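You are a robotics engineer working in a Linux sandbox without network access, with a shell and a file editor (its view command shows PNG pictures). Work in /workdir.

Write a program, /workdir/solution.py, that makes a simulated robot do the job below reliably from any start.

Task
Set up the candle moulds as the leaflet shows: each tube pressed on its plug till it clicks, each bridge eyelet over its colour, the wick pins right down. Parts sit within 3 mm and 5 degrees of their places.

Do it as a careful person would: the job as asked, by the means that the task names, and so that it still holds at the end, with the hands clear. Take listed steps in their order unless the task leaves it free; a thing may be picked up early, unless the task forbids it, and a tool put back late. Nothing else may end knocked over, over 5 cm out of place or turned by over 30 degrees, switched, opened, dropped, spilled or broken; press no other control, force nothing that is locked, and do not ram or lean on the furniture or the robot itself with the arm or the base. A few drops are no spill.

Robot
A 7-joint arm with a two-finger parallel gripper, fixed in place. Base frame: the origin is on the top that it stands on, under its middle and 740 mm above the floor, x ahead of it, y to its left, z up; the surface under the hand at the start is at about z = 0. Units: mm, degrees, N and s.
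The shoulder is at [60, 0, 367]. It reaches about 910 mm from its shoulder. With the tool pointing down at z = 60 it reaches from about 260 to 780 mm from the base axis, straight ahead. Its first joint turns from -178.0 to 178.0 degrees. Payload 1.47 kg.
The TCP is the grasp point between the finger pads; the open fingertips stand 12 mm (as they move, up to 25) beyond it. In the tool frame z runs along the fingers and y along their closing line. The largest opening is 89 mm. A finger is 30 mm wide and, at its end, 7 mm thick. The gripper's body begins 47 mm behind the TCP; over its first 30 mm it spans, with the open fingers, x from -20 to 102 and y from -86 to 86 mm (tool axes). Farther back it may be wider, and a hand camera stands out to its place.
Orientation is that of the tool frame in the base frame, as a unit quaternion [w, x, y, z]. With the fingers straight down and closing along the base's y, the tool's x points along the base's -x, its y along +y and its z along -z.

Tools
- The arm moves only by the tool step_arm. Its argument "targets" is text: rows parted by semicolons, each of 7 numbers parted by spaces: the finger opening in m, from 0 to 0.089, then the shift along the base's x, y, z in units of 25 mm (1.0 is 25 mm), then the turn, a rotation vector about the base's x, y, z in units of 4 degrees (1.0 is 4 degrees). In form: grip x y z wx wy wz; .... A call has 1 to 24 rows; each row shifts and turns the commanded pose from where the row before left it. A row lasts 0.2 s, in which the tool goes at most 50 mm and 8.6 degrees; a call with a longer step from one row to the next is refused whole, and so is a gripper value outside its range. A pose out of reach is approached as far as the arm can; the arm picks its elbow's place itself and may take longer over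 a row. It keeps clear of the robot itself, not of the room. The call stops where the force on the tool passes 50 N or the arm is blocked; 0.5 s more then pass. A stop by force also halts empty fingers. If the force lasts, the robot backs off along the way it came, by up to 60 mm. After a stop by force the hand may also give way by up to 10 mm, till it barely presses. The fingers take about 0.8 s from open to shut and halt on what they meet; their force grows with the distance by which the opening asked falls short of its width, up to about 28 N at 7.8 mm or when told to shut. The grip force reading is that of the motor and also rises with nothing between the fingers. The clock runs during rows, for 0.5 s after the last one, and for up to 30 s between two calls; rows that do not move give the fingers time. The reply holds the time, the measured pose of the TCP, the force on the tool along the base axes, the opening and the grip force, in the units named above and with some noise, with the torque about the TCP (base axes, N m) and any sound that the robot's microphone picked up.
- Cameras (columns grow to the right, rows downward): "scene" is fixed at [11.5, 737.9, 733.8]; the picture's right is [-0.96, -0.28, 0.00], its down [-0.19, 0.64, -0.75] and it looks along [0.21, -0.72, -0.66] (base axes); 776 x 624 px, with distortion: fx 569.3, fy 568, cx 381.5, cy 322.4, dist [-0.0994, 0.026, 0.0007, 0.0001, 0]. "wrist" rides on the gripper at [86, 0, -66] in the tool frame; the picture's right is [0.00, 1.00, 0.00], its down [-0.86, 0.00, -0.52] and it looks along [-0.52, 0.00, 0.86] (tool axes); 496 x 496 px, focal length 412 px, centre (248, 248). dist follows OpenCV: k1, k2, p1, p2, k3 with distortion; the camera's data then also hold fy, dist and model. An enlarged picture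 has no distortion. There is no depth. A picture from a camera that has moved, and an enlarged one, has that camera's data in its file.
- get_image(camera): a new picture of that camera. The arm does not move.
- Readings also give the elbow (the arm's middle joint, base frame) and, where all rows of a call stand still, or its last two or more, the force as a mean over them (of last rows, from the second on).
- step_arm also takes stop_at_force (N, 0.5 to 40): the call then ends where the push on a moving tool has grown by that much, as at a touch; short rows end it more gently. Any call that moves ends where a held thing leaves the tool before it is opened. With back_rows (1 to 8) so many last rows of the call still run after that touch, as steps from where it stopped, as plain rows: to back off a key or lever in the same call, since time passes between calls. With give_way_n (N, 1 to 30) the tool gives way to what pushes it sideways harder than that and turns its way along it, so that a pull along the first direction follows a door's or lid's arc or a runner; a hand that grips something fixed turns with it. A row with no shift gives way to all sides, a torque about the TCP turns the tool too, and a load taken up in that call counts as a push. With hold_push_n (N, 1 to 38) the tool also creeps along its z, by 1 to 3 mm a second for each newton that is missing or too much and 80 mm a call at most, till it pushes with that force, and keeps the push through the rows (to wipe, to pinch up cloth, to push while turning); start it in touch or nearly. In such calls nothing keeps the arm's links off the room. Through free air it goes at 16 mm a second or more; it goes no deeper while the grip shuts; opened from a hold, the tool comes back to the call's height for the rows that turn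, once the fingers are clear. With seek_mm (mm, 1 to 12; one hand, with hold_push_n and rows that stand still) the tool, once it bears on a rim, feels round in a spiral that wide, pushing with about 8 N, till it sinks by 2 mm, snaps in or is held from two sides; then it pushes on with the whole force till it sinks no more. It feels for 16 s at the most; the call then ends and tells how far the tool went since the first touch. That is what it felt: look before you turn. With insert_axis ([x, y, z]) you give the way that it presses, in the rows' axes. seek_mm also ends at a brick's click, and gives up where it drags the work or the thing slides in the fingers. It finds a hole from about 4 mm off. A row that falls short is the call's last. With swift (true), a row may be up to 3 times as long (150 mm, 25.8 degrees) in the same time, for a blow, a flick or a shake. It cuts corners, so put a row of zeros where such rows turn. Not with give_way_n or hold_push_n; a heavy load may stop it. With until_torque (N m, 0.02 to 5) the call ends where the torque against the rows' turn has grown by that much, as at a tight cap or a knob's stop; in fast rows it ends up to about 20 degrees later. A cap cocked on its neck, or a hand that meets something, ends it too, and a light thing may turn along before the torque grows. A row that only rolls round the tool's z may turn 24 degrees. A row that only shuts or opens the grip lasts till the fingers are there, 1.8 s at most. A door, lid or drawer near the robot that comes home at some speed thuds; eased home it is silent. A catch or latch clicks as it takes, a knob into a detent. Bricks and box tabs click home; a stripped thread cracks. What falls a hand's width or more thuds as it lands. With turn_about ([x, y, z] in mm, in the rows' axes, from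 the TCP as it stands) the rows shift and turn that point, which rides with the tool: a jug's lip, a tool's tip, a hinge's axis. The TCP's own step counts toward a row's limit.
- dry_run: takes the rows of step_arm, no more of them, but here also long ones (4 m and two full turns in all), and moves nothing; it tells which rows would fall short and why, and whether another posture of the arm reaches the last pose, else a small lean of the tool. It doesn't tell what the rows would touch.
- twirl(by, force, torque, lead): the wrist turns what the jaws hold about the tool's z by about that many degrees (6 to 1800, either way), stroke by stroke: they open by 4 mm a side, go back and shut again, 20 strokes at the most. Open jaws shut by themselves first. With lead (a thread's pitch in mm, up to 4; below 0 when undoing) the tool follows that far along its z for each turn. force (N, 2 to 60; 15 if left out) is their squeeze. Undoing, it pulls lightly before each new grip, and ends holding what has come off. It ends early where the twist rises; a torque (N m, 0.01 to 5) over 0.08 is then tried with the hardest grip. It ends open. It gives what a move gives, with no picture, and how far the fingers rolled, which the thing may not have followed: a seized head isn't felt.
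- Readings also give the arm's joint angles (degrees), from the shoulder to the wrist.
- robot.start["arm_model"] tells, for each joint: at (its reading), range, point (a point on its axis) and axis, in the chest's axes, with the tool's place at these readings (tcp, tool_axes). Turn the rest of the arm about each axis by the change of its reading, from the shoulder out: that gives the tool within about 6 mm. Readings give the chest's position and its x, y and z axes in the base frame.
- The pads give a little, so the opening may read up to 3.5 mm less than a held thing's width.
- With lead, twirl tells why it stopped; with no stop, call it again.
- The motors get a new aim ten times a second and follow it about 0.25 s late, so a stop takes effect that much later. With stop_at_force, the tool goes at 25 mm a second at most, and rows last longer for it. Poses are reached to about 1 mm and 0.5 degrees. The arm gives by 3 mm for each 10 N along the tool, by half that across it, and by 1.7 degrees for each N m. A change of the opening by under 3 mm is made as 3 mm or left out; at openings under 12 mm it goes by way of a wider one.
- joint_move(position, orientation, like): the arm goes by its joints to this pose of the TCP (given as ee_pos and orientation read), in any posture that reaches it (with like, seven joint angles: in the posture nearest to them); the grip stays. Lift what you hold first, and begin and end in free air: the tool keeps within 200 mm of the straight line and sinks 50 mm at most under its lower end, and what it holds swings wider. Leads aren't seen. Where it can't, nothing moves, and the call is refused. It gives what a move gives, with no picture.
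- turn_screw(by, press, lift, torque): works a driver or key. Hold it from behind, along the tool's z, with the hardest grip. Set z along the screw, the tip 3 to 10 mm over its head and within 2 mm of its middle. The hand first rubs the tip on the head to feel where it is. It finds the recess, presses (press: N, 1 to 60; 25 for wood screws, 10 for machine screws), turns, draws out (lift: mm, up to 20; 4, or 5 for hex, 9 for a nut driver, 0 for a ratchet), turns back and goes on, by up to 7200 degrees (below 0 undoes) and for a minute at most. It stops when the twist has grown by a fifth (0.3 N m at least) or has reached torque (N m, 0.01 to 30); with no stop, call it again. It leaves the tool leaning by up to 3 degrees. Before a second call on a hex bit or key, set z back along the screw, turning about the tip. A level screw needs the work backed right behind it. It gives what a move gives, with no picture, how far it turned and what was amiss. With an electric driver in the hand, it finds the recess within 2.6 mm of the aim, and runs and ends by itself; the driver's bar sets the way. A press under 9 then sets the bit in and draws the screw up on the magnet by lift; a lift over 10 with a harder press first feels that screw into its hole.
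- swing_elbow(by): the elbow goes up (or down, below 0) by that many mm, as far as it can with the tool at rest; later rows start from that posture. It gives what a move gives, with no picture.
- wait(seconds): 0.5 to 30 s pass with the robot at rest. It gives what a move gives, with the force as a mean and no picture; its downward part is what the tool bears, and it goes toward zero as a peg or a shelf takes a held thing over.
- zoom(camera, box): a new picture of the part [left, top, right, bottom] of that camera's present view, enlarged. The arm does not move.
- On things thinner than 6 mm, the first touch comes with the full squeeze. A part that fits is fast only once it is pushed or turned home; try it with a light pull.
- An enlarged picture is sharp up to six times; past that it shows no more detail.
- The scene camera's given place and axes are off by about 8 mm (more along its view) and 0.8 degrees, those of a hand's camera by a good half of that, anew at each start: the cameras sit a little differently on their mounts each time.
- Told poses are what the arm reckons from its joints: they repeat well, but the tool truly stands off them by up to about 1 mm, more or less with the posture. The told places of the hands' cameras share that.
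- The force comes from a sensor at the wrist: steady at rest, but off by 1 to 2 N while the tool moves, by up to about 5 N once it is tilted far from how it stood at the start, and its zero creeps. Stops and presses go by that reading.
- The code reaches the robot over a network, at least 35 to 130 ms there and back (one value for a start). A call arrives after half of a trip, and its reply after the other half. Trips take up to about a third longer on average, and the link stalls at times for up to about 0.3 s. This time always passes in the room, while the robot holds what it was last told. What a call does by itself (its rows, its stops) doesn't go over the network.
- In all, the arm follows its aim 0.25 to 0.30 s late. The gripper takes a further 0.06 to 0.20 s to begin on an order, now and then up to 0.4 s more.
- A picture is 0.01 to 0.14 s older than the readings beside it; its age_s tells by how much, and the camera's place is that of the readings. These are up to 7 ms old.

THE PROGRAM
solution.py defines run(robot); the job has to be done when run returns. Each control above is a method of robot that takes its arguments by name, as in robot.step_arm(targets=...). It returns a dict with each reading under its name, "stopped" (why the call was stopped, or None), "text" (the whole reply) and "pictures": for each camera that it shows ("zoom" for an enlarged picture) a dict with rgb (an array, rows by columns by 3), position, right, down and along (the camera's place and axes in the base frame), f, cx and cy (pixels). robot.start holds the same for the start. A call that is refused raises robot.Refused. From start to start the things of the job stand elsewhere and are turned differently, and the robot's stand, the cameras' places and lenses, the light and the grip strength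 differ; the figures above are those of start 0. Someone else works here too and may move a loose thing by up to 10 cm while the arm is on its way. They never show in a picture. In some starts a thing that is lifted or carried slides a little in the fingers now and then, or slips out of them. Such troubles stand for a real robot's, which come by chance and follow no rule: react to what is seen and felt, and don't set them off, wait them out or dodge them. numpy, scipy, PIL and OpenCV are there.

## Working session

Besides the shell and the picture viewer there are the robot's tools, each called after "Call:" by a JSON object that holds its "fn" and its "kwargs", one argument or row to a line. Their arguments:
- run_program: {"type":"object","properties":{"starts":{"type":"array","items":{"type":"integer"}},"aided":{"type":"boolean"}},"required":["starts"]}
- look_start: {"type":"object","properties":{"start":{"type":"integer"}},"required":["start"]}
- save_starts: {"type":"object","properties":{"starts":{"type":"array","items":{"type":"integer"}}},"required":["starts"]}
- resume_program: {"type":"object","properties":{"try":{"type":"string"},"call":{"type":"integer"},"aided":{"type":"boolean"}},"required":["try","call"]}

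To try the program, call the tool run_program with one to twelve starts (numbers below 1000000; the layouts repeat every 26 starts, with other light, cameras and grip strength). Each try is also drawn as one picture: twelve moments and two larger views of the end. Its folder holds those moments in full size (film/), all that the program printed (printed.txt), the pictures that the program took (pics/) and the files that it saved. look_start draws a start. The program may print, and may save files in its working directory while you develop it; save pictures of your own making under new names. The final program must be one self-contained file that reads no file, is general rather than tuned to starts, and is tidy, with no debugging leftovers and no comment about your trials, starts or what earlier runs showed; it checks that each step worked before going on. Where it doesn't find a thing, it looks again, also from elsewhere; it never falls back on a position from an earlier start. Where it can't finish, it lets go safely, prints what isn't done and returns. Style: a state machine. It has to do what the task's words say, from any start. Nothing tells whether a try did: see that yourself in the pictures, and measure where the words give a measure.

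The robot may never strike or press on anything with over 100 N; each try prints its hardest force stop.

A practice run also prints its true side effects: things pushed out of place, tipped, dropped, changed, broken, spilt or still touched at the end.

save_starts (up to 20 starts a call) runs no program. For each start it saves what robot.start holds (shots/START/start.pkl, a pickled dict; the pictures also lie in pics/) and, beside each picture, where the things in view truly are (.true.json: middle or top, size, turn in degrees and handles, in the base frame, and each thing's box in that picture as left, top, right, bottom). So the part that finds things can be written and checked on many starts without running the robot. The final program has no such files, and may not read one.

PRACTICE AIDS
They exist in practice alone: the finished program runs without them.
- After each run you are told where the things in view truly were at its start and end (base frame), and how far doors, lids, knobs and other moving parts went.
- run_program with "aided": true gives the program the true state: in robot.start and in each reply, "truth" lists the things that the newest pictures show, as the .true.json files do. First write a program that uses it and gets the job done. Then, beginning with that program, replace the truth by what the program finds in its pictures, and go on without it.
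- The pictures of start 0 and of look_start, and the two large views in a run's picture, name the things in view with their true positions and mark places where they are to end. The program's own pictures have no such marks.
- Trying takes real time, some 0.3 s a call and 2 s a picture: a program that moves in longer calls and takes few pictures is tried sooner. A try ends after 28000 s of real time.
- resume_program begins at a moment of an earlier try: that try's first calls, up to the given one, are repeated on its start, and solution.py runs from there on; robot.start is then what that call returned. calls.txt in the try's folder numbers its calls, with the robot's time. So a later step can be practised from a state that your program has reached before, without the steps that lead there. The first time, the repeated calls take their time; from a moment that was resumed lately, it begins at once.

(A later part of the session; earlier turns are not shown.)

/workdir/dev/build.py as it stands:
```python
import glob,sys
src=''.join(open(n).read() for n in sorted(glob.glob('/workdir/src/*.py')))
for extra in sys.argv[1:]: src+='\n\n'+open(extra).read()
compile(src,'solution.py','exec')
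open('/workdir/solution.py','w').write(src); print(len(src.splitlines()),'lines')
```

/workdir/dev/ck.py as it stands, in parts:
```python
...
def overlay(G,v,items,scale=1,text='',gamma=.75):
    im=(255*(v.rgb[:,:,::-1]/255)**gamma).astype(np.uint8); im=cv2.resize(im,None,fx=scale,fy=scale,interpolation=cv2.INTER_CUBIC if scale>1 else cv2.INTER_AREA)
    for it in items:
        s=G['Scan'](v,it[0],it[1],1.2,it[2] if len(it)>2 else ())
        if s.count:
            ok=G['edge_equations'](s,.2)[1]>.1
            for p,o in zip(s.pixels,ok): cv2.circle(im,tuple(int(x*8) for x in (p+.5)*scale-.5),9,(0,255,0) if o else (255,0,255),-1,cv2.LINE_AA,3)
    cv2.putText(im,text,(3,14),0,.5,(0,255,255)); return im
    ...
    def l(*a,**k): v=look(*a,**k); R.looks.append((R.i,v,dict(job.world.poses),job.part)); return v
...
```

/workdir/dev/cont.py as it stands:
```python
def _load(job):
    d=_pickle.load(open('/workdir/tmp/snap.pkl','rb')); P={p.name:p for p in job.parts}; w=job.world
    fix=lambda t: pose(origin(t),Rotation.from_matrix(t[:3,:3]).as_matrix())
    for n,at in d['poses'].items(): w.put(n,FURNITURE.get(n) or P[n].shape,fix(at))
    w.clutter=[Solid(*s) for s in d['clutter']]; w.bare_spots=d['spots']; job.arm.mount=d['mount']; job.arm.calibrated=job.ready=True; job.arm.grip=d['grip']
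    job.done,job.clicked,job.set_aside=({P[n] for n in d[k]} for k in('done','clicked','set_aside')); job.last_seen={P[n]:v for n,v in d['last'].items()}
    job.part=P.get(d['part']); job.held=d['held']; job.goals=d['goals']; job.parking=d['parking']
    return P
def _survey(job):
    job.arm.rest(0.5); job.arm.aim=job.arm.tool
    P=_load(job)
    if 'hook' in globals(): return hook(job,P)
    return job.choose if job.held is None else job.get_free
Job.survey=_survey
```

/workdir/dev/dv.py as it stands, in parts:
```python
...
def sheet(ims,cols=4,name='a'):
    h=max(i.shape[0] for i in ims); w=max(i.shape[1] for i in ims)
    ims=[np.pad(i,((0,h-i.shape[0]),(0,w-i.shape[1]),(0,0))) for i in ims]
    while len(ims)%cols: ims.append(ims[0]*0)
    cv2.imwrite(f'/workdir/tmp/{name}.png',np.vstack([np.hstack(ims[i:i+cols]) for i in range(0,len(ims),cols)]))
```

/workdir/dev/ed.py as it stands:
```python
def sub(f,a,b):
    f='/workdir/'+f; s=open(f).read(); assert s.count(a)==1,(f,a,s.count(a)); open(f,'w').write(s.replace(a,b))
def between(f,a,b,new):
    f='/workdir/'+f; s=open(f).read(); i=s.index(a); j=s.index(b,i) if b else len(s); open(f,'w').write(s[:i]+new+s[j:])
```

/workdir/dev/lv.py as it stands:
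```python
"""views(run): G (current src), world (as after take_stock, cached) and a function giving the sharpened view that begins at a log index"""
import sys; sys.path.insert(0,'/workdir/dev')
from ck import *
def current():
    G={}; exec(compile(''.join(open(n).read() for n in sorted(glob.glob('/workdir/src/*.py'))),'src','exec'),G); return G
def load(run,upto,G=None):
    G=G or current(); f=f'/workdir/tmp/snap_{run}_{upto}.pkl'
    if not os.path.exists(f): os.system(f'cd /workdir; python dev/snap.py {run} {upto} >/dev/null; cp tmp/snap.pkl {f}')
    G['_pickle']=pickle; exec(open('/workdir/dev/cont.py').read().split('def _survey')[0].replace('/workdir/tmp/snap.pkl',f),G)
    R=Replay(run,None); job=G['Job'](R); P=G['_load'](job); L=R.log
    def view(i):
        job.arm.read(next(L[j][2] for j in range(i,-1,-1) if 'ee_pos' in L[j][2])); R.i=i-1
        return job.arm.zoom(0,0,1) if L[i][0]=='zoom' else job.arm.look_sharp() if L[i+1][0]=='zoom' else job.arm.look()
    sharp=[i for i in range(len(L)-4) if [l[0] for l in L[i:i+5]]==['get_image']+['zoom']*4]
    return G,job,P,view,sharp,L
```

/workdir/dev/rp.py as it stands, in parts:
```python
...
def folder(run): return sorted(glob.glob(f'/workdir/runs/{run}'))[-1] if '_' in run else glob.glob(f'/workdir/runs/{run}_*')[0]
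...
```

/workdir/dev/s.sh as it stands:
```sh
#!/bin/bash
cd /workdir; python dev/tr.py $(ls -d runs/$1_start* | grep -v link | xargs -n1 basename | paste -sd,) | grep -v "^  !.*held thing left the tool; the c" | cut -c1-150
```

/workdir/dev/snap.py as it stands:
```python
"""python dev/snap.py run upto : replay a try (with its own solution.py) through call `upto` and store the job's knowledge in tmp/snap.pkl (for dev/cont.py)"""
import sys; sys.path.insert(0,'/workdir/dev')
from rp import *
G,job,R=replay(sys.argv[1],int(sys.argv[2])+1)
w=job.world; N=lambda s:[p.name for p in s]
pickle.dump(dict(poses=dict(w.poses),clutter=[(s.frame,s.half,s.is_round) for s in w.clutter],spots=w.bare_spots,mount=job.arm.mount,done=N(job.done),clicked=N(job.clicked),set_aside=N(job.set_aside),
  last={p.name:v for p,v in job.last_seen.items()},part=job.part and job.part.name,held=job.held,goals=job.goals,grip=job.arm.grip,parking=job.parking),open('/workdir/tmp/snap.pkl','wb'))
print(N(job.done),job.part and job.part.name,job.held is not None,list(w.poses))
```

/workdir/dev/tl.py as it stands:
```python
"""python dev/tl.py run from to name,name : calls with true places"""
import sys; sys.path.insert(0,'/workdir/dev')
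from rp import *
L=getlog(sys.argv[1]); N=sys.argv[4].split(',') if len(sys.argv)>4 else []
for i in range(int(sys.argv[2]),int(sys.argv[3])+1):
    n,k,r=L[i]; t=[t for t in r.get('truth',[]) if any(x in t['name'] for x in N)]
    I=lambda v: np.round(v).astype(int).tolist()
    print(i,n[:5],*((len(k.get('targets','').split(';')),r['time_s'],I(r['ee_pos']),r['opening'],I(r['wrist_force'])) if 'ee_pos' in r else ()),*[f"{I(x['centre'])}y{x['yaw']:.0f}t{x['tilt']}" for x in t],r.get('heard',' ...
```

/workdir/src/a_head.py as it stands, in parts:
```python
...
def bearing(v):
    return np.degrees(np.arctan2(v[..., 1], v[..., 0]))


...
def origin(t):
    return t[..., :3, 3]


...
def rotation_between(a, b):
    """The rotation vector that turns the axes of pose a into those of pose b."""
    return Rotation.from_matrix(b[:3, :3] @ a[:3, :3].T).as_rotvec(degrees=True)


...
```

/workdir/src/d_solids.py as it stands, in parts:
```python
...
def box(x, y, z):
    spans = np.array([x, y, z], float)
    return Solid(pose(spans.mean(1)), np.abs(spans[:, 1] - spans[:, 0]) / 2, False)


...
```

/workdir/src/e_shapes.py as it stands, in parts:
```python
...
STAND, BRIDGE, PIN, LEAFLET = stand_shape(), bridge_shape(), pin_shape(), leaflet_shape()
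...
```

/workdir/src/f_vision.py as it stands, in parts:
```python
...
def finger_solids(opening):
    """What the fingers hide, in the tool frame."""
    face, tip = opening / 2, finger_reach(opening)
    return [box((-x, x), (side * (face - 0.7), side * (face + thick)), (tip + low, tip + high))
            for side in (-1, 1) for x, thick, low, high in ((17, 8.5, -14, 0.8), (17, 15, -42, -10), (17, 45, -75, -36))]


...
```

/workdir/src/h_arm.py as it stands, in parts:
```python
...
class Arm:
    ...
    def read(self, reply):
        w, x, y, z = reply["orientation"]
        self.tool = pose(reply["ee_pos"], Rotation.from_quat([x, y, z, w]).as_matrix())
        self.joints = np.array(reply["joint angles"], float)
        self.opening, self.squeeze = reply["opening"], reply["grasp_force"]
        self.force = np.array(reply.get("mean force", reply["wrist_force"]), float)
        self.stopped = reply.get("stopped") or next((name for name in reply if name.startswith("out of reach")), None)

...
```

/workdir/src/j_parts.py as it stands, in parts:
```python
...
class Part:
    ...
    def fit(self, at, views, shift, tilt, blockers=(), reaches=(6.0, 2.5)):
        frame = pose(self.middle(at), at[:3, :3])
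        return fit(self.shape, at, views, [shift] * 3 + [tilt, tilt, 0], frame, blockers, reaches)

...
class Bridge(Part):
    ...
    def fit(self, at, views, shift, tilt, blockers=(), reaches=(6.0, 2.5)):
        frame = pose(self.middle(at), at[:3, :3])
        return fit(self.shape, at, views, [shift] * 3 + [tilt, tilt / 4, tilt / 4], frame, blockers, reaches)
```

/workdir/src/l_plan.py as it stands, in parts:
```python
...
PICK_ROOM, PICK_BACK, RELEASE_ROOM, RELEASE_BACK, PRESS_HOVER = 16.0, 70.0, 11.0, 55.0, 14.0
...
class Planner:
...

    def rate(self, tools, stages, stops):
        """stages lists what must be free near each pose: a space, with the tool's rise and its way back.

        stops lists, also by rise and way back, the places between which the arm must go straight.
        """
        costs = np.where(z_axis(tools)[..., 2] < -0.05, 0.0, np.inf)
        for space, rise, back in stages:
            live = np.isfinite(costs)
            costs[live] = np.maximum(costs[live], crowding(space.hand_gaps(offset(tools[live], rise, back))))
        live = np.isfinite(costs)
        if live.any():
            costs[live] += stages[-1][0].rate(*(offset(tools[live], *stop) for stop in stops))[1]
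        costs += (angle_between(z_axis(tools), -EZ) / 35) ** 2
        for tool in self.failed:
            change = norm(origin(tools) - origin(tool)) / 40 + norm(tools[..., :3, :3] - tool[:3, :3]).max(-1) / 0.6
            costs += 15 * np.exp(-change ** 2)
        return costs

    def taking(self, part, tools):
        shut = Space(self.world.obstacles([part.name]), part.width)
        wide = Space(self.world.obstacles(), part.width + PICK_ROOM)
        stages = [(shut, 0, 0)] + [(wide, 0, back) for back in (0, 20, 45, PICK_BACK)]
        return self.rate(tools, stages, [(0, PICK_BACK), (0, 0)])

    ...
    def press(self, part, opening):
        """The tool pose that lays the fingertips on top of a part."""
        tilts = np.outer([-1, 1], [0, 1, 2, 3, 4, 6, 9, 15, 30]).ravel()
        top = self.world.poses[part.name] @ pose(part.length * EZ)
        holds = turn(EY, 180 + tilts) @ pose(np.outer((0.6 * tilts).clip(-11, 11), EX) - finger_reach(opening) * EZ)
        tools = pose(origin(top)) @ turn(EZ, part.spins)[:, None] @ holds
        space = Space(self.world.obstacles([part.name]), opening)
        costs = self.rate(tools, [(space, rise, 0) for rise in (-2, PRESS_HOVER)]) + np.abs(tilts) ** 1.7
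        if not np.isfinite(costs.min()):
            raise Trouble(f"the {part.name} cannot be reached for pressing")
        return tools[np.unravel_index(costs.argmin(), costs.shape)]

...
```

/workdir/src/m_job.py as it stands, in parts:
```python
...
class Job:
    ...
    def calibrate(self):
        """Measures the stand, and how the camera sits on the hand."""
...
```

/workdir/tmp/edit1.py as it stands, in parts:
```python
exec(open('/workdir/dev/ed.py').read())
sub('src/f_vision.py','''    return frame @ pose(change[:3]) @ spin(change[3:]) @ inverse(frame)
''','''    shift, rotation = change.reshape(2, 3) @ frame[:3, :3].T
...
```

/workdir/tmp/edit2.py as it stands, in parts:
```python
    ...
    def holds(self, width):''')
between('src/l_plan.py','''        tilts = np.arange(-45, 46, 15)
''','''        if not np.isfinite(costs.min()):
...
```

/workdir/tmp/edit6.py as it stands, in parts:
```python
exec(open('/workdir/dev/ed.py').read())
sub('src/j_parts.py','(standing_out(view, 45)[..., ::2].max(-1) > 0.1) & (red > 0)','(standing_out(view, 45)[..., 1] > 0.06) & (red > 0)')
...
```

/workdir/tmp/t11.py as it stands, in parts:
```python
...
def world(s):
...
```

```bash
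cd /workdir && tail -5 runs/037_start10/trace.txt | cut -c1-150; cat > tmp/e1.py <<'E'
exec(open('dev/ed.py').read())
sub('src/l_plan.py','''        costs = self.rate(tools, [(space, rise, 0) for rise in (-2, PRESS_HOVER)]) + np.abs(tilts) ** 1.7
''','''        stops = [(PRESS_HOVER, 0), (-2, 0)]
        costs = self.rate(tools, [(space, *stop) for stop in stops], stops) + np.abs(tilts) ** 1.7
''')
s=open('src/l_plan.py').read().replace('self.rate(','self.costs(').replace('def rate(','def costs('); open('src/l_plan.py','w').write(s)
E
python tmp/e1.py; cat > dev/lint.py <<'E'
"""arity, undefined and unused names, line length of the plain build"""
import ast,glob,builtins,collections,re
src=''.join(open(n).read() for n in sorted(glob.glob('/workdir/src/*.py'))); T=ast.parse(src)
D=collections.defaultdict(list); F={}
for n in T.body:
    if isinstance(n,ast.FunctionDef): F[n.name]=[(n,0)]
    if isinstance(n,ast.ClassDef):
        for m in n.body:
            if isinstance(m,ast.FunctionDef):
                D[m.name].append((m,1))
                if m.name=='__init__': F[n.name]=[(m,1)]
def ok(c,d,skip):
    if any(isinstance(a,ast.Starred) for a in c.args) or any(k.arg is None for k in c.keywords): return True
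    names=[a.arg for a in d.args.args][skip:]; need=names[:len(names)-len(d.args.defaults)]; kw={k.arg for k in c.keywords}
    return (len(c.args)<=len(names) or d.args.vararg) and set(need[len(c.args):])<=kw and (d.args.kwarg or kw<=set(names[len(c.args):]))
for c in ast.walk(T):
    if isinstance(c,ast.Call):
        ds=F.get(c.func.id) if isinstance(c.func,ast.Name) else D.get(getattr(c.func,'attr',''))
        if ds and not any(ok(c,*d) for d in ds): print('ARITY',c.lineno,ast.unparse(c)[:90])
stored={n.id for n in ast.walk(T) if isinstance(n,ast.Name) and isinstance(n.ctx,ast.Store)}|{n.name for n in ast.walk(T) if isinstance(n,(ast.FunctionDef,ast.ClassDef))}|{n.asname or n.name for n in ast.walk(T) if isinstance(n,ast.alias)}
args={n.arg for n in ast.walk(T) if isinstance(n,ast.arg)}
loaded={n.id for n in ast.walk(T) if isinstance(n,ast.Name) and isinstance(n.ctx,ast.Load)}; attrs={n.attr for n in ast.walk(T) if isinstance(n,ast.Attribute) and isinstance(n.ctx,ast.Load)}
sattrs={n.attr for n in ast.walk(T) if isinstance(n,ast.Attribute) and isinstance(n.ctx,ast.Store)}
own={n.attr for n in ast.walk(T) if isinstance(n,ast.Attribute) and re.fullmatch(r'(self\.)?(self|arm|world|part|planner|space|view)',ast.unparse(n.value))}
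for t,s in (('UNDEFINED',loaded-stored-args-set(dir(builtins))),('UNUSED',(stored|sattrs)-loaded-attrs-{'_','__init__','run'}),('NO ATTR',own-stored-sattrs),('LONG',{i+1 for i,l in enumerate(src.split('\n')) if len(l)>120})):
    if s: print(t,sorted(s))
E
python dev/lint.py; python dev/build.py dev/wrap.py
```

```text
            ~~~~~~~~~^^^^^^^^^^^^^^^^^^^^^^^^^^^^^^^^^^^^^^^^^^^^^^^^^^^^^^^^^
TypeError: Planner.rate() missing 1 required positional argument: 'stops'

FINAL  red:1,-0 yel:0,-0 tea:1,-0 sli:265,-26 mid:247,-41/90 sto:0,1 pin:361,-92 pin:285,-18/1 pin:289,-18/1 pin:310,-18/1
end 408s real 478s calls 297
UNDEFINED ['refusal']
LONG [452]
2310 lines
```

```bash
cd /workdir && cat > tmp/e1.py <<'E'
exec(open('dev/ed.py').read())
sub('src/f_vision.py','''    return [box((-x, x), (side * (face - 0.7), side * (face + thick)), (tip + low, tip + high))
            for side in (-1, 1) for x, thick, low, high in ((17, 8.5, -14, 0.8), (17, 15, -42, -10), (17, 45, -75, -36))]
''','''    return [box((-17, 17), (side * (face - 0.7), side * (face + thick)), (tip + low, tip + high))
            for side in (-1, 1) for thick, low, high in ((8.5, -14, 0.8), (15, -42, -10), (45, -75, -36))]
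''')
E
python tmp/e1.py; python dev/lint.py; python dev/build.py dev/wrap.py
```

```text
UNDEFINED ['refusal']
2310 lines
```

Call:
{"fn": "run_program", "kwargs": {
  "starts": [10,11,12,15,30],
  "aided": true
}}

```text
start 10: the program ran to its end; ended at 925 s after 676 calls; force stops 0; side effects: none; picture: runs/038_start10/film.png
truly, at the start (base frame, mm): candle mould stand middle [302.0, 188.0, 62.0], turned 6.0 degrees; red mould plug middle [209.0, 386.0, 19.0], turned 84.0 degrees; wick pin middle [274.0, -101.0, 63.0], turned -90.0 degrees; yellow mould plug middle [290.0, 316.0, 19.0], turned 113.0 degrees; wick pin middle [275.0, -161.0, 63.0], turned -90.0 degrees; teal mould plug middle [365.0, 355.0, 19.0], turned -90.0 degrees; wick pin middle [275.0, -221.0, 63.0], turned -90.0 degrees; pin bridge middle [205.0, -160.0, 21.0], turned -90.0 degrees; slim mould tube middle [215.0, 445.0, 43.0], turned -90.0 degrees; middle mould tube middle [273.0, 431.0, 28.0], turned -7.0 degrees; stout mould tube middle [365.0, 445.0, 43.0], turned -90.0 degrees; leaflet middle [560.0, 132.0, 133.0], turned -90.0 degrees
truly, at the end (base frame, mm): candle mould stand middle [302.0, 188.0, 62.0], turned 6.0 degrees; red mould plug middle [232.0, 181.0, 31.0], turned 75.0 degrees; wick pin middle [233.0, 181.0, 80.0], turned -87.0 degrees; yellow mould plug middle [296.0, 187.0, 31.0], turned -179.0 degrees; wick pin middle [296.0, 188.0, 80.0], turned -81.0 degrees; teal mould plug middle [367.0, 195.0, 31.0], turned -84.0 degrees; wick pin middle [368.0, 195.0, 80.0], turned -84.0 degrees; pin bridge middle [302.0, 188.0, 113.0], turned 6.0 degrees; slim mould tube middle [232.0, 181.0, 69.0], turned -83.0 degrees; middle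 mould tube middle [296.0, 187.0, 69.0], turned 85.0 degrees; stout mould tube middle [367.0, 195.0, 69.0], turned -85.0 degrees; tube board middle [295.0, 400.0, 4.0], turned -90.0 degrees; leaflet middle [560.0, 132.0, 133.0], turned -90.0 degrees; purple towel middle [261.0, 671.0, 28.0], its own corners [[200.0, 727.0, 55.0], [168.0, 618.0, 33.0], [318.0, 608.0, 38.0], [352.0, 724.0, 8.0]], 18% lying open; green linen box middle [260.0, 670.0, 35.0], turned -90.0 degrees
The candle moulds are set up.

start 11: the program ran to its end; ended at 1002 s after 692 calls; force stops 0; side effects: none; picture: runs/038_start11/film.png
truly, at the start (base frame, mm): candle mould stand middle [359.0, 11.0, 62.0], turned -61.0 degrees; red mould plug middle [421.0, 169.0, 19.0], turned -125.0 degrees; wick pin middle [123.0, -195.0, 63.0], turned -135.0 degrees; yellow mould plug middle [476.0, 155.0, 19.0], turned -131.0 degrees; wick pin middle [80.0, -237.0, 63.0], turned -135.0 degrees; teal mould plug middle [586.0, 73.0, 19.0], turned 13.0 degrees; wick pin middle [38.0, -279.0, 63.0], turned -135.0 degrees; pin bridge middle [32.0, -187.0, 21.0], turned -135.0 degrees; slim mould tube middle [456.0, 255.0, 24.0], turned -108.0 degrees; middle mould tube middle [534.0, 199.0, 43.0], turned -125.0 degrees; stout mould tube middle [626.0, 160.0, 32.0], turned -167.0 degrees; leaflet middle [491.0, -223.0, 133.0], turned -135.0 degrees; teal t-shirt middle [54.0, -497.0, 30.0], its own corners (two of the hem, then the upper outer ends) [[5.0, -471.0, 1.0], [58.0, -435.0, 1.0], [109.0, -417.0, 1.0], [73.0, -541.0, 1.0]], the middle of its top edge [82.0, -453.0, 33.0], 21% lying open; pin board middle [57.0, -212.0, 27.0], turned -135.0 degrees
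truly, at the end (base frame, mm): candle mould stand middle [359.0, 11.0, 62.0], turned -61.0 degrees; red mould plug middle [326.0, 73.0, 31.0], turned -20.0 degrees; wick pin middle [326.0, 72.0, 80.0], turned -140.0 degrees; yellow mould plug middle [356.0, 17.0, 31.0], turned -147.0 degrees; wick pin middle [357.0, 16.0, 80.0], turned -137.0 degrees; teal mould plug middle [391.0, -47.0, 31.0], turned -64.0 degrees; wick pin middle [391.0, -47.0, 80.0], turned -136.0 degrees; pin bridge middle [360.0, 11.0, 113.0], turned -61.0 degrees; slim mould tube middle [326.0, 73.0, 69.0], turned 130.0 degrees; middle mould tube middle [356.0, 17.0, 69.0], turned -97.0 degrees; stout mould tube middle [391.0, -47.0, 69.0], turned 17.0 degrees; tube board middle [512.0, 159.0, 4.0], turned -125.0 degrees; purple towel middle [659.0, 360.0, 28.0], its own corners [[656.0, 443.0, 55.0], [556.0, 389.0, 33.0], [655.0, 275.0, 38.0], [762.0, 333.0, 8.0]], 18% lying open; green linen box middle [658.0, 360.0, 35.0], turned -135.0 degrees; leaflet middle [491.0, -223.0, 133.0], turned -135.0 degrees
The candle moulds are set up.

start 12: the program ran to its end; ended at 1561 s after 1113 calls; force stops 0; side effects: none; picture: runs/038_start12/film.png
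truly, at the start (base frame, mm): candle mould stand middle [315.0, -68.0, 62.0], turned -138.0 degrees; red mould plug middle [403.0, 170.0, 19.0], turned -135.0 degrees; wick pin middle [123.0, -195.0, 63.0], turned -135.0 degrees; yellow mould plug middle [419.0, 97.0, 19.0], turned 28.0 degrees; wick pin middle [80.0, -237.0, 63.0], turned -135.0 degrees; teal mould plug middle [509.0, 64.0, 19.0], turned -135.0 degrees; wick pin middle [38.0, -279.0, 63.0], turned -135.0 degrees; slim mould tube middle [447.0, 256.0, 24.0], turned -126.0 degrees; middle mould tube middle [527.0, 186.0, 28.0], turned -85.0 degrees; stout mould tube middle [607.0, 72.0, 29.0], turned -52.0 degrees; leaflet middle [481.0, -224.0, 133.0], turned -135.0 degrees
truly, at the end (base frame, mm): candle mould stand middle [315.0, -69.0, 62.0], turned -138.0 degrees; red mould plug middle [367.0, -22.0, 31.0], turned -138.0 degrees; wick pin middle [367.0, -22.0, 80.0], turned -140.0 degrees; yellow mould plug middle [320.0, -66.0, 31.0], turned -62.0 degrees; wick pin middle [320.0, -65.0, 80.0], turned -138.0 degrees; teal mould plug middle [266.0, -114.0, 31.0], turned -41.0 degrees; wick pin middle [266.0, -113.0, 80.0], turned -61.0 degrees; pin bridge middle [315.0, -69.0, 113.0], turned -138.0 degrees; slim mould tube middle [367.0, -22.0, 69.0], turned 54.0 degrees; middle mould tube middle [320.0, -66.0, 69.0], turned 113.0 degrees; stout mould tube middle [266.0, -114.0, 69.0], turned -158.0 degrees; tube board middle [491.0, 145.0, 4.0], turned -135.0 degrees; leaflet middle [481.0, -224.0, 133.0], turned -135.0 degrees; pin board middle [57.0, -212.0, 27.0], turned -135.0 degrees
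The candle moulds are set up.

start 15: the program ran to its end; ended at 1126 s after 818 calls; force stops 0; side effects: none; picture: runs/038_start15/film.png
truly, at the start (base frame, mm): candle mould stand middle [326.0, -69.0, 62.0], turned -138.0 degrees; red mould plug middle [376.0, 191.0, 19.0], turned -21.0 degrees; wick pin middle [123.0, -195.0, 63.0], turned -135.0 degrees; yellow mould plug middle [425.0, 97.0, 19.0], turned -149.0 degrees; wick pin middle [80.0, -237.0, 63.0], turned -135.0 degrees; teal mould plug middle [542.0, 37.0, 19.0], turned 94.0 degrees; wick pin middle [38.0, -279.0, 63.0], turned -135.0 degrees; pin bridge middle [32.0, -187.0, 21.0], turned -135.0 degrees; slim mould tube middle [446.0, 198.0, 24.0], turned -106.0 degrees; middle mould tube middle [519.0, 215.0, 28.0], turned -111.0 degrees; stout mould tube middle [593.0, 134.0, 32.0], turned -9.0 degrees; teal t-shirt middle [54.0, -497.0, 30.0], its own corners (two of the hem, then the upper outer ends) [[5.0, -471.0, 1.0], [58.0, -435.0, 1.0], [109.0, -417.0, 1.0], [73.0, -541.0, 1.0]], the middle of its top edge [82.0, -453.0, 33.0], 21% lying open; leaflet middle [491.0, -223.0, 133.0], turned -135.0 degrees; pin board middle [57.0, -212.0, 27.0], turned -135.0 degrees
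truly, at the end (base frame, mm): candle mould stand middle [326.0, -69.0, 62.0], turned -138.0 degrees; red mould plug middle [379.0, -23.0, 31.0], turned -24.0 degrees; wick pin middle [378.0, -23.0, 80.0], turned -141.0 degrees; yellow mould plug middle [331.0, -65.0, 31.0], turned -143.0 degrees; wick pin middle [331.0, -65.0, 80.0], turned -138.0 degrees; teal mould plug middle [277.0, -113.0, 31.0], turned -74.0 degrees; wick pin middle [277.0, -114.0, 80.0], turned -137.0 degrees; pin bridge middle [327.0, -70.0, 113.0], turned -138.0 degrees; slim mould tube middle [379.0, -23.0, 69.0], turned 31.0 degrees; middle mould tube middle [331.0, -65.0, 69.0], turned 23.0 degrees; stout mould tube middle [277.0, -113.0, 69.0], turned 8.0 degrees; tube board middle [491.0, 145.0, 4.0], turned -135.0 degrees; leaflet middle [491.0, -223.0, 133.0], turned -135.0 degrees; pin board middle [57.0, -212.0, 27.0], turned -135.0 degrees
The candle moulds are set up.

start 30: the program ran to its end; ended at 993 s after 691 calls; force stops 0; side effects: none; picture: runs/038_start30/film.png
truly, at the start (base frame, mm): candle mould stand middle [480.0, 97.0, 62.0], turned -51.0 degrees; red mould plug middle [549.0, 252.0, 19.0], turned -137.0 degrees; wick pin middle [264.0, -124.0, 63.0], turned -135.0 degrees; yellow mould plug middle [601.0, 197.0, 19.0], turned -137.0 degrees; wick pin middle [222.0, -166.0, 63.0], turned -135.0 degrees; teal mould plug middle [654.0, 121.0, 19.0], turned -31.0 degrees; wick pin middle [179.0, -209.0, 63.0], turned -135.0 degrees; pin bridge middle [173.0, -117.0, 21.0], turned -135.0 degrees; slim mould tube middle [590.0, 323.0, 24.0], turned -81.0 degrees; middle mould tube middle [650.0, 258.0, 28.0], turned 179.0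 degrees; stout mould tube middle [718.0, 204.0, 43.0], turned -137.0 degrees; leaflet middle [638.0, -133.0, 133.0], turned -132.0 degrees; pin board middle [198.0, -141.0, 27.0], turned -135.0 degrees
truly, at the end (base frame, mm): candle mould stand middle [480.0, 97.0, 62.0], turned -51.0 degrees; red mould plug middle [435.0, 152.0, 31.0], turned -79.0 degrees; wick pin middle [435.0, 153.0, 80.0], turned -79.0 degrees; yellow mould plug middle [476.0, 102.0, 31.0], turned -142.0 degrees; wick pin middle [476.0, 102.0, 80.0], turned -126.0 degrees; teal mould plug middle [521.0, 46.0, 31.0], turned -97.0 degrees; wick pin middle [521.0, 46.0, 80.0], turned -126.0 degrees; pin bridge middle [479.0, 98.0, 113.0], turned -51.0 degrees; slim mould tube middle [435.0, 152.0, 69.0], turned 140.0 degrees; middle mould tube middle [476.0, 102.0, 69.0], turned 69.0 degrees; stout mould tube middle [521.0, 46.0, 69.0], turned -144.0 degrees; tube board middle [637.0, 224.0, 4.0], turned -137.0 degrees; pin board middle [198.0, -141.0, 27.0], turned -135.0 degrees
The candle moulds are set up.
```

```bash
cd /workdir; cp solution.py tmp/good038.py; dev/s.sh 038
```

```text
== 038_start10
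FINAL  red:0,-0 yel:0,-0 tea:1,-0 sli:0,-0 mid:0,-0 sto:1,-0 pin:0,-0 pin:1,-1 pin:1,-1 pin:0,-1
end 925s real 1007s calls 677
== 038_start11
179 243s aim red plug [0.64 d[0.4,0.3,0.0] r0.4]
FINAL  red:1,0 yel:1,0 tea:0,0 sli:1,0 mid:1,0 sto:0,0 pin:1,0 pin:1,-1 pin:1,-1 pin:0,-1
end 1002s real 1062s calls 693
== 038_start12
    ~109 stout mould  [607, 72, 29]->[621, 82, 29] tilt 99 hand 226 (108)
    ~110 stout mould  [621, 82, 29]->[619, 80, 29] tilt 99 hand 241 (109)
154 235s take teal plug open=44.8 lean=1 TROUBLE the arm stopped on its way: stopped in row 9: the held thing left the tool; the commanded pose is now
193 290s search teal plug
241 338s carry teal plug TROUBLE the arm stopped on its way: stopped in row 8: the held thing left the tool; the commanded pose is now the measured on
248 367s inspect teal plug [0.68 d[0.5,0.1,-0.0] r0.0] [0.67 d[-0.3,-1.9,-0.0] r0.8] [0.23 d[6.7,-10.1,-0.0] r2.6] [0.70 d[-0.9,-0.3,-0.2] r1.3] [0.70
273 389s search teal plug
315 447s carry yellow plu [0.64 d[-0.8,-0.1,0.5] r0.3]
352 490s take teal plug park open=50.4 lean=27
626 931s carry teal tube [0.68 d[-0.2,-1.0,-0.7] r0.1]
    ~717 stout mould  [265, -113, 70]->[267, -115, 70] tilt 0 hand 60 (716)
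775 1109s put bridge h=5.7 calls=20 TROUBLE the bridge did not go in
802 1117s aim bridge TROUBLE the bridge has slid in the fingers [0.82 d[0.3,0.1,4.5] r2.7]
811 1158s put bridge h=6.9 calls=23 TROUBLE the bridge did not go in
836 1161s choose_other_place bridge
853 1192s aim bridge TROUBLE the bridge has slid in the fingers [0.85 d[0.9,1.6,-9.0] r4.8]
856 1194s choose_other_place bridge
FINAL  red:0,0 yel:1,0 tea:1,0 sli:0,0 mid:1,0 sto:1,0 pin:0,0 pin:0,-1 pin:1,-1 pin:0,-1/1
end 1561s real 1818s calls 1114
== 038_start15
109 150s choose_other_place red plug
161 226s aim red plug [0.69 d[0.7,-0.0,0.1] r0.4]
245 345s take yellow plu open=38.0 lean=0 TROUBLE the fingers did not get the yellow plug
    ~249 yellow mould [425, 97, 19]->[524, 109, 19] tilt 0 hand 20 (248)
258 370s search yellow plu
FINAL  red:1,0 yel:1,0 tea:0,0 sli:1,0 mid:1,0 sto:0,0 pin:1,0 pin:1,-1 pin:1,-1 pin:1,-1
end 1126s real 1240s calls 819
== 038_start30
261 360s aim teal tube TROUBLE the teal tube has slid in the fingers [0.52 d[0.1,-1.3,-0.9] r0.6] [0.63 d[0.8,-1.8,-9.8] r1.5]
FINAL  red:1,0 yel:0,0 tea:1,0 sli:1,0 mid:0,0 sto:1,0 pin:1,0 pin:2,-1 pin:0,-1 pin:1,-1
end 993s real 1080s calls 692
```

```bash
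cd /workdir && python dev/tr.py 038_start12 all | grep -A22 "finish_part teal tube" | cut -c1-140; python dev/tl.py 038_start12 772 794 'bridge,mould stand' | cut -c1-110;  python dev/tl.py 038_start12 712 720 'stout,teal mould,mould stand' | cut -c1-130
```

```text
704 1008s finish_part teal tube F=25 lean=0 q5=-4 [0.96 d[0.8,-1.7,0.8] r0.2]
    ~717 stout mould  [265, -113, 70]->[267, -115, 70] tilt 0 hand 60 (716)
  !722 heard snap F=[-1.7, 2.3, 24.8]
  !723 step_arm stopped: stopped in row 5: the held thing left the tool; the commanded pose is now the measured one
727 1023s reach bridge [0.95 d[-0.2,-0.1,0.7] r0.4]
741 1053s take bridge open=19.9 lean=0
755 1081s carry bridge [0.80 d[0.6,-1.4,-0.2] r0.6]
774 1081s aim bridge [0.88 d[0.2,1.0,-0.1] r0.1]
775 1109s put bridge h=5.7 calls=20 TROUBLE the bridge did not go in
795 1112s get_free bridge
797 1117s carry bridge [0.82 d[0.6,-1.4,-0.2] r0.6]
802 1117s aim bridge TROUBLE the bridge has slid in the fingers [0.82 d[0.3,0.1,4.5] r2.7]
803 1120s get_free bridge
805 1125s carry bridge [0.81 d[0.7,-1.3,-0.1] r0.6]
810 1125s aim bridge [0.91 d[0.8,-0.1,0.4] r0.6]
811 1158s put bridge h=6.9 calls=23 TROUBLE the bridge did not go in
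834 1161s get_free bridge
836 1161s choose_other_place bridge
836 1192s carry bridge
853 1192s aim bridge TROUBLE the bridge has slid in the fingers [0.85 d[0.9,1.6,-9.0] r4.8]
854 1194s get_free bridge
856 1194s choose_other_place bridge
856 1199s carry bridge
772 step_ 3 1080.7 [243, -132, 175] 19.9 [0, 0, -1] [315, -69, 62]y-138t0 [315, -68, 152]y-138t0 
773 get_i [315, -69, 62]y-138t0 [315, -68, 152]y-138t0 
774 zoom [315, -69, 62]y-138t0 [315, -68, 152]y-138t0 
775 step_ 3 1082.3 [243, -133, 176] 19.9 [0, 0, 0] [315, -69, 62]y-138t0 [315, -69, 152]y-138t0 
776 step_ 3 1083.5 [243, -132, 174] 19.9 [0, 0, 0] [315, -69, 62]y-138t0 [315, -68, 151]y-138t0 
777 step_ 3 1084.8 [243, -133, 175] 19.9 [0, 0, -1] [315, -69, 62]y-138t0 [315, -69, 152]y-138t0 
778 step_ 4 1086.2 [242, -132, 155] 19.9 [0, 0, -1] [315, -69, 62]y-138t0 [314, -68, 132]y-138t0 
779 step_ 3 1087.5 [243, -133, 155] 19.9 [0, 0, 0] [315, -69, 62]y-138t0 [315, -69, 132]y-138t0 
780 step_ 3 1088.7 [243, -133, 155] 19.9 [-1, 0, 0] [315, -69, 62]y-138t0 [315, -68, 132]y-138t0 
781 step_ 3 1089.9 [243, -133, 155] 19.9 [-1, 0, 0] [315, -69, 62]y-138t0 [315, -68, 132]y-138t0 
782 step_ 17 1091.4 [244, -133, 152] 19.9 [0, 0, 0] [315, -69, 62]y-138t0 [316, -69, 129]y-138t0 
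783 step_ 3 1092.7 [244, -133, 156] 19.9 [0, 0, -1] [315, -69, 62]y-138t0 [316, -69, 132]y-138t0 
784 step_ 17 1094.1 [245, -133, 152] 19.9 [0, 0, 0] [315, -69, 62]y-138t0 [317, -69, 129]y-138t0 
785 step_ 3 1095.3 [242, -132, 154] 19.9 [0, 0, -1] [315, -69, 62]y-138t0 [314, -68, 131]y-138t0 
786 step_ 3 1096.6 [241, -133, 155] 19.9 [0, 0, 0] [315, -69, 62]y-138t0 [313, -69, 132]y-138t0 
787 step_ 17 1098.2 [242, -133, 152] 19.9 [0, 0, 0] [315, -69, 62]y-138t0 [314, -69, 129]y-138t0 
788 step_ 3 1099.5 [243, -131, 155] 19.9 [0, 0, 0] [315, -69, 62]y-138t0 [315, -67, 132]y-138t0 
789 step_ 17 1100.9 [243, -131, 152] 19.9 [0, 0, 0] [315, -69, 62]y-138t0 [315, -67, 129]y-138t0 
790 step_ 3 1102.2 [243, -134, 155] 19.9 [0, 0, -1] [315, -69, 62]y-138t0 [315, -70, 132]y-138t0 
791 step_ 3 1103.4 [244, -134, 155] 19.9 [0, 0, 0] [315, -69, 62]y-138t0 [316, -70, 132]y-138t0 
792 step_ 3 1104.6 [243, -135, 156] 19.9 [0, 0, -1] [315, -69, 62]y-138t0 [314, -71, 133]y-138t0 
793 step_ 3 1105.9 [243, -135, 155] 19.9 [0, 0, 0] [315, -69, 62]y-138t0 [315, -71, 132]y-138t0 
794 step_ 17 1108.9 [243, -135, 141] 19.9 [1, 0, -1] [315, -69, 62]y-138t0 [315, -70, 123]y-138t3 
712 step_ 2 990.0 [265, -114, 144] 35.5 [0, 0, 0] [315, -69, 62]y-138t0 [266, -115, 31]y-41t0 [266, -115, 70]y-158t0 
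713 step_ 3 991.2 [265, -114, 135] 35.5 [0, 0, 0] [315, -69, 62]y-138t0 [266, -115, 31]y-41t0 [266, -115, 70]y-158t0 
714 wait 1 992.4 [265, -114, 135] 35.5 [-1, 0, 0] [315, -69, 62]y-138t0 [266, -115, 31]y-41t0 [266, -115, 70]y-158t0 
715 step_ 4 993.8 [265, -114, 132] 35.5 [0, 0, 0] [315, -69, 62]y-138t0 [266, -115, 31]y-41t0 [266, -115, 70]y-158t0 
716 step_ 4 995.2 [265, -114, 131] 35.5 [0, 0, -1] [315, -69, 62]y-138t0 [266, -115, 31]y-41t0 [266, -115, 70]y-158t0 
717 step_ 4 996.7 [266, -114, 130] 35.5 [-1, 1, 3] [315, -69, 62]y-138t0 [267, -115, 31]y-41t0 [267, -115, 70]y-158t0 
718 step_ 4 998.1 [266, -114, 130] 35.9 [-2, 0, 7] [315, -69, 62]y-138t0 [267, -115, 31]y-41t0 [267, -115, 70]y-158t0 
719 step_ 4 999.5 [266, -115, 129] 36.5 [-2, 2, 13] [315, -69, 62]y-138t0 [267, -115, 31]y-41t0 [267, -115, 70]y-158t0 
720 step_ 4 1001.0 [266, -115, 129] 36.9 [-2, 2, 17] [315, -69, 62]y-138t0 [267, -115, 31]y-41t0 [267, -115, 70]y-158t0 
```

```bash
cd /workdir && for f in runs/03[4568]_start*/trace.txt; do echo -n "$(echo $f | cut -d/ -f2 | sed 's/_start/./') "; grep -E "(carry|aim|put|let_go) bridge" $f | grep -v TROUBLE | tail -4 | sed -E 's/^[0-9]+ [0-9]+s [a-z_]+ bridge//' | tr -d '\n' | cut -c1-150; done; grep -E "calib|inspect" runs/038_start12/trace.txt | cut -c1-330;  grep -E "carry" runs/038_start12/trace.txt | grep -v TROUB| cut -c1-80
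```

```text
034.13  [0.96 d[-0.2,0.0,-0.3] r0.1] [0.98 d[-0.1,0.2,-0.4] r0.3] h=0.7 calls=9 [0.97 d[0.1,-1.1,1.1] r0.3]
034.14  [0.96 d[0.4,0.0,-0.4] r0.0] [0.92 d[1.0,0.3,-0.3] r0.3] h=0.4 calls=9 [0.96 d[0.2,-0.1,0.8] r0.1]
034.23  [0.95 d[0.6,0.0,-0.0] r0.2] [0.95 d[0.2,1.0,-0.4] r0.3] h=0.4 calls=9 [0.98 d[0.4,-1.2,0.9] r0.3]
034.7  [0.91 d[0.0,-0.9,-0.0] r0.0] [0.98 d[0.3,0.8,-3.2] r0.3] h=0.0 calls=9 [0.98 d[0.1,0.0,0.3] r0.3]
035.21  [0.93 d[-0.0,0.3,0.3] r0.0] [0.92 d[-0.3,-1.0,-0.9] r0.1] h=0.6 calls=9 [0.92 d[0.3,0.5,0.6] r0.4]
035.24  [0.95 d[-0.1,-0.1,-0.4] r0.1] [0.97 d[-0.2,-0.7,-0.6] r0.1] h=0.3 calls=7 [0.96 d[0.3,0.4,0.7] r0.3]
035.25  [0.92 d[-0.5,-0.3,-0.3] r0.0] [0.92 d[-0.9,-0.4,-0.3] r0.2] h=0.2 calls=19 [0.96 d[-1.0,-0.4,0.3] r0.2]
035.5 035.8  [0.90 d[-0.0,0.2,-0.0] r0.1] [0.94 d[-0.1,-0.7,-0.5] r0.2] h=0.3 calls=6 [0.97 d[0.3,0.2,0.8] r0.1]
036.0  [0.94 d[-0.6,0.2,0.2] r0.1] [0.92 d[-1.1,0.8,-0.4] r0.6] h=-0.7 calls=9 [0.93 d[0.4,-0.5,0.7] r0.4]
036.22  [0.95 d[-0.4,-0.0,-0.2] r0.1] [0.96 d[-0.1,0.5,-0.8] r0.4] h=0.5 calls=3 [0.98 d[-0.3,-1.0,1.0] r0.2]
036.4  [0.92 d[0.1,0.3,0.2] r0.1] [0.93 d[0.2,0.4,0.3] r0.1] h=0.7 calls=6 [0.96 d[0.5,-0.8,0.9] r0.1]
036.6  [0.93 d[-0.4,-0.1,-0.3] r0.2] [0.98 d[-1.0,0.2,-0.4] r0.4] h=0.6 calls=9 [0.97 d[0.4,-0.8,0.8] r0.1]
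036.9  [0.82 d[0.0,0.6,-0.2] r0.1] [0.93 d[0.6,1.5,-0.8] r0.4] h=0.1 calls=9 [0.95 d[-0.2,-1.1,0.4] r0.1]
038.10  [0.95 d[0.0,-0.3,-0.3] r0.1] [0.97 d[-0.3,0.8,0.2] r0.2] h=0.8 calls=8 [0.97 d[0.3,0.6,0.9] r0.3]
038.11  [0.94 d[0.1,-0.3,0.1] r0.0] [0.90 d[-0.1,-0.6,-0.4] r0.4] h=0.6 calls=9 [0.90 d[0.4,-0.6,0.7] r0.2]
038.12  [0.93 d[0.7,-0.8,-0.3] r0.6] [0.97 d[0.2,0.7,-2.4] r0.5] h=0.8 calls=7 [0.92 d[0.3,-0.8,1.4] r0.4]
038.15  [0.93 d[0.5,-0.4,-0.0] r0.0] [0.95 d[1.3,-0.7,0.8] r0.3] h=0.7 calls=8 [0.96 d[0.4,-0.4,0.7] r0.3]
038.30  [0.94 d[0.1,0.3,-0.1] r0.1] [0.92 d[0.7,-0.6,-0.8] r0.2] h=0.1 calls=9 [0.94 d[-0.6,0.5,0.3] r0.3]
17 53s calibrate  mount [-1.7, 7.1, 0.5] [ 0.19 -0.19  0.14] stand [314.4, -67.8] -138.3
169 263s inspect teal plug [0.76 d[-0.3,-0.3,-0.0] r0.0] [0.71 d[1.0,-0.1,-2.2] r2.7] [0.71 d[1.2,-0.1,-2.2] r3.1]
248 367s inspect teal plug [0.68 d[0.5,0.1,-0.0] r0.0] [0.67 d[-0.3,-1.9,-0.0] r0.8] [0.23 d[6.7,-10.1,-0.0] r2.6] [0.70 d[-0.9,-0.3,-0.2] r1.3] [0.70 d[-1.0,-0.3,-0.2] r1.4]
1089 1555s inspect pin (red) [0.70 d[0.3,-1.4,-0.0] r0.5] [0.70 d[0.0,-0.3,0.0] r0.2] [0.42 d[-1.0,-0.7,-0.0] r2.5] [0.81 d[-0.6,1.3,-0.7] r0.4] [0.83 d[-0.0,1.1,-0.5] r0.5] [0.82 d[0.3,0.3,-0.9] r0.8] [0.82 d[-0.5,1.0,-1.3] r0.8] [0.77 d[-1.2,2.5,-0.3] r0.6] [0.78 d[-1.3,2.6,-0.3] r0.7] [0.73 d[0.4,1.2,-0.3] r0.3] [0.72 d[0.4,1
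111 176s carry red plug [0.72 d[-0.1,-1.0,0.6] r0.0]
315 447s carry yellow plu [0.64 d[-0.8,-0.1,0.5] r0.3]
358 528s carry teal plug
417 595s carry teal plug [0.83 d[-0.4,-0.4,0.5] r0.4]
465 682s carry yellow tub [0.82 d[-0.7,0.4,-0.3] r0.1]
545 788s carry red tube [0.80 d[-0.4,0.4,-0.7] r0.0]
626 931s carry teal tube [0.68 d[-0.2,-1.0,-0.7] r0.1]
755 1081s carry bridge [0.80 d[0.6,-1.4,-0.2] r0.6]
797 1117s carry bridge [0.82 d[0.6,-1.4,-0.2] r0.6]
805 1125s carry bridge [0.81 d[0.7,-1.3,-0.1] r0.6]
836 1192s carry bridge
856 1199s carry bridge
900 1277s carry bridge [0.93 d[0.7,-0.8,-0.3] r0.6]
960 1360s carry pin (yello [0.74 d[0.6,-1.1,-0.2] r0.5]
1016 1441s carry pin (teal) [0.73 d[1.2,-1.0,0.1] r0.4]
1063 1512s carry pin (red) [0.75 d[0.7,-1.8,-0.0] r0.7]
```

```bash
cd /workdir && sed -n '/^def fit_stand/,/^def find_c/p' src/i_find.py; cat > tmp/t27.py <<'E'
import sys,time; sys.path.insert(0,'/workdir/dev')
from lv import *
run=sys.argv[1]
G,job,P,view,sharp,L=load(run,100); globals().update({k:G[k] for k in 'fit STAND origin bearing calibrate rotation_between norm'.split()})
S=job.world.poses['stand']; import re
ins=[int(l.split()[0]) for l in open(folder(run)+'/trace.txt') if re.match(r'\d+ \d+s inspect',l)]
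idx=sharp[:4]+[i for a in ins[:-1] for i in [j for j in sharp if j>a][:3]]
V=[];ims=[]
for i in idx:
    v=view(i); at,a=fit(STAND,S,[v],(3,3,3,.5,.5,.6)); V.append((v,at)); a2,g=fit(STAND,S,[v],(3,3,0,0,0,.6))
    print(i,v.eye.round(),(origin(at)-origin(S)).round(1),rotation_between(S,at).round(2),round(a,2),'|',(origin(a2)-origin(S)).round(1),rotation_between(S,a2)[2].round(2),round(g,2))
    ims.append(overlay(G,v,[(STAND,at)],.4))
for vs in (V[:4],V):
    m,p,play=calibrate(STAND,S,vs); print(origin(m).round(1),rotation_between(np.eye(4),m).round(2),origin(p).round(1),bearing(p[:3,0]).round(2),play.round(1))
sheet(ims[:4],4)
E
python tmp/t27.py 038_start12
```

```text
def fit_stand(at, views):
    """The camera's mount and the stand's pose, from views of it; None where too few of them agree."""
    def fit_all(guess):
        return [fit(STAND, guess, [view], (8, 8, 6, 0.6, 0.6, 1.5), reaches=(18, 8, 2.5)) for view in views]

    trials = [(guess, fit_all(guess)) for guess in (at, at @ turn(EZ, 180))]
    at, fits = max(trials, key=lambda trial: max(agreement for _, agreement in trial[1]))
    for _ in range(3):
        good = [(view, seen) for view, (seen, agreement) in zip(views, fits) if agreement > 0.66]
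        if not good:
            break
        mount, at, play = calibrate(STAND, at, good)
        if len(good) >= 4 and play < 4:
            return mount, at
        for view in views:
            view.remount(mount)
        fits = fit_all(at)
    return None
19 [507. -68. 288.] [ 0.1 -0.2  0.3] [-0.12 -0.03  0.04] 0.78 | [-0.  -0.1 -0. ] 0.05 0.77
27 [ 230. -238.  284.] [-0.  -0.4 -0.4] [-0.13  0.09 -0.  ] 0.81 | [ 0.  -0.4 -0. ] -0.02 0.78
36 [287. 124. 281.] [-0.4  0.3  0.1] [0.2  0.18 0.04] 0.75 | [-0.3  0.1 -0. ] 0.01 0.76
44 [173.  63. 297.] [-0.6  0.  -0. ] [ 0.01  0.26 -0.17] 0.74 | [-0.6 -0.1 -0. ] -0.06 0.75
172 [494.   2. 325.] [-0.1 -0.2 -0.2] [ 0.07 -0.03  0.02] 0.75 | [-0.1 -0.3  0. ] 0.02 0.74
179 [169.  60. 325.] [-0.7 -0.1 -0.2] [ 0.03  0.31 -0.21] 0.69 | [-0.7 -0.2 -0. ] -0.09 0.68
188 [ 276. -265.  320.] [-0.3 -0.1 -0.5] [ 0.08 -0.07  0.04] 0.82 | [-0.3 -0.4  0. ] 0.1 0.82
251 [ 413. -233.  326.] [ 0.9 -0.8  1.1] [-0.29 -0.18 -0.08] 0.74 | [ 0.4 -0.1  0. ] -0.09 0.67
259 [343. 130. 321.] [-0.1  0.2 -0.2] [0.32 0.16 0.02] 0.66 | [-0.   0.1 -0. ] -0.11 0.65
268 [ 159. -196.  319.] [ 0.  -0.2 -1. ] [ 0.14 -0.11  0.15] 0.73 | [-0.4 -0.5  0. ] 0.14 0.72
[-1.7  7.2  0.5] [ 0.21 -0.19  0.13] [314.4 -67.8   0. ] -138.28 1.7
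[-2.1  6.8  0.6] [ 0.15 -0.12  0.15] [314.4 -68.1   0. ] -138.3 2.5
```

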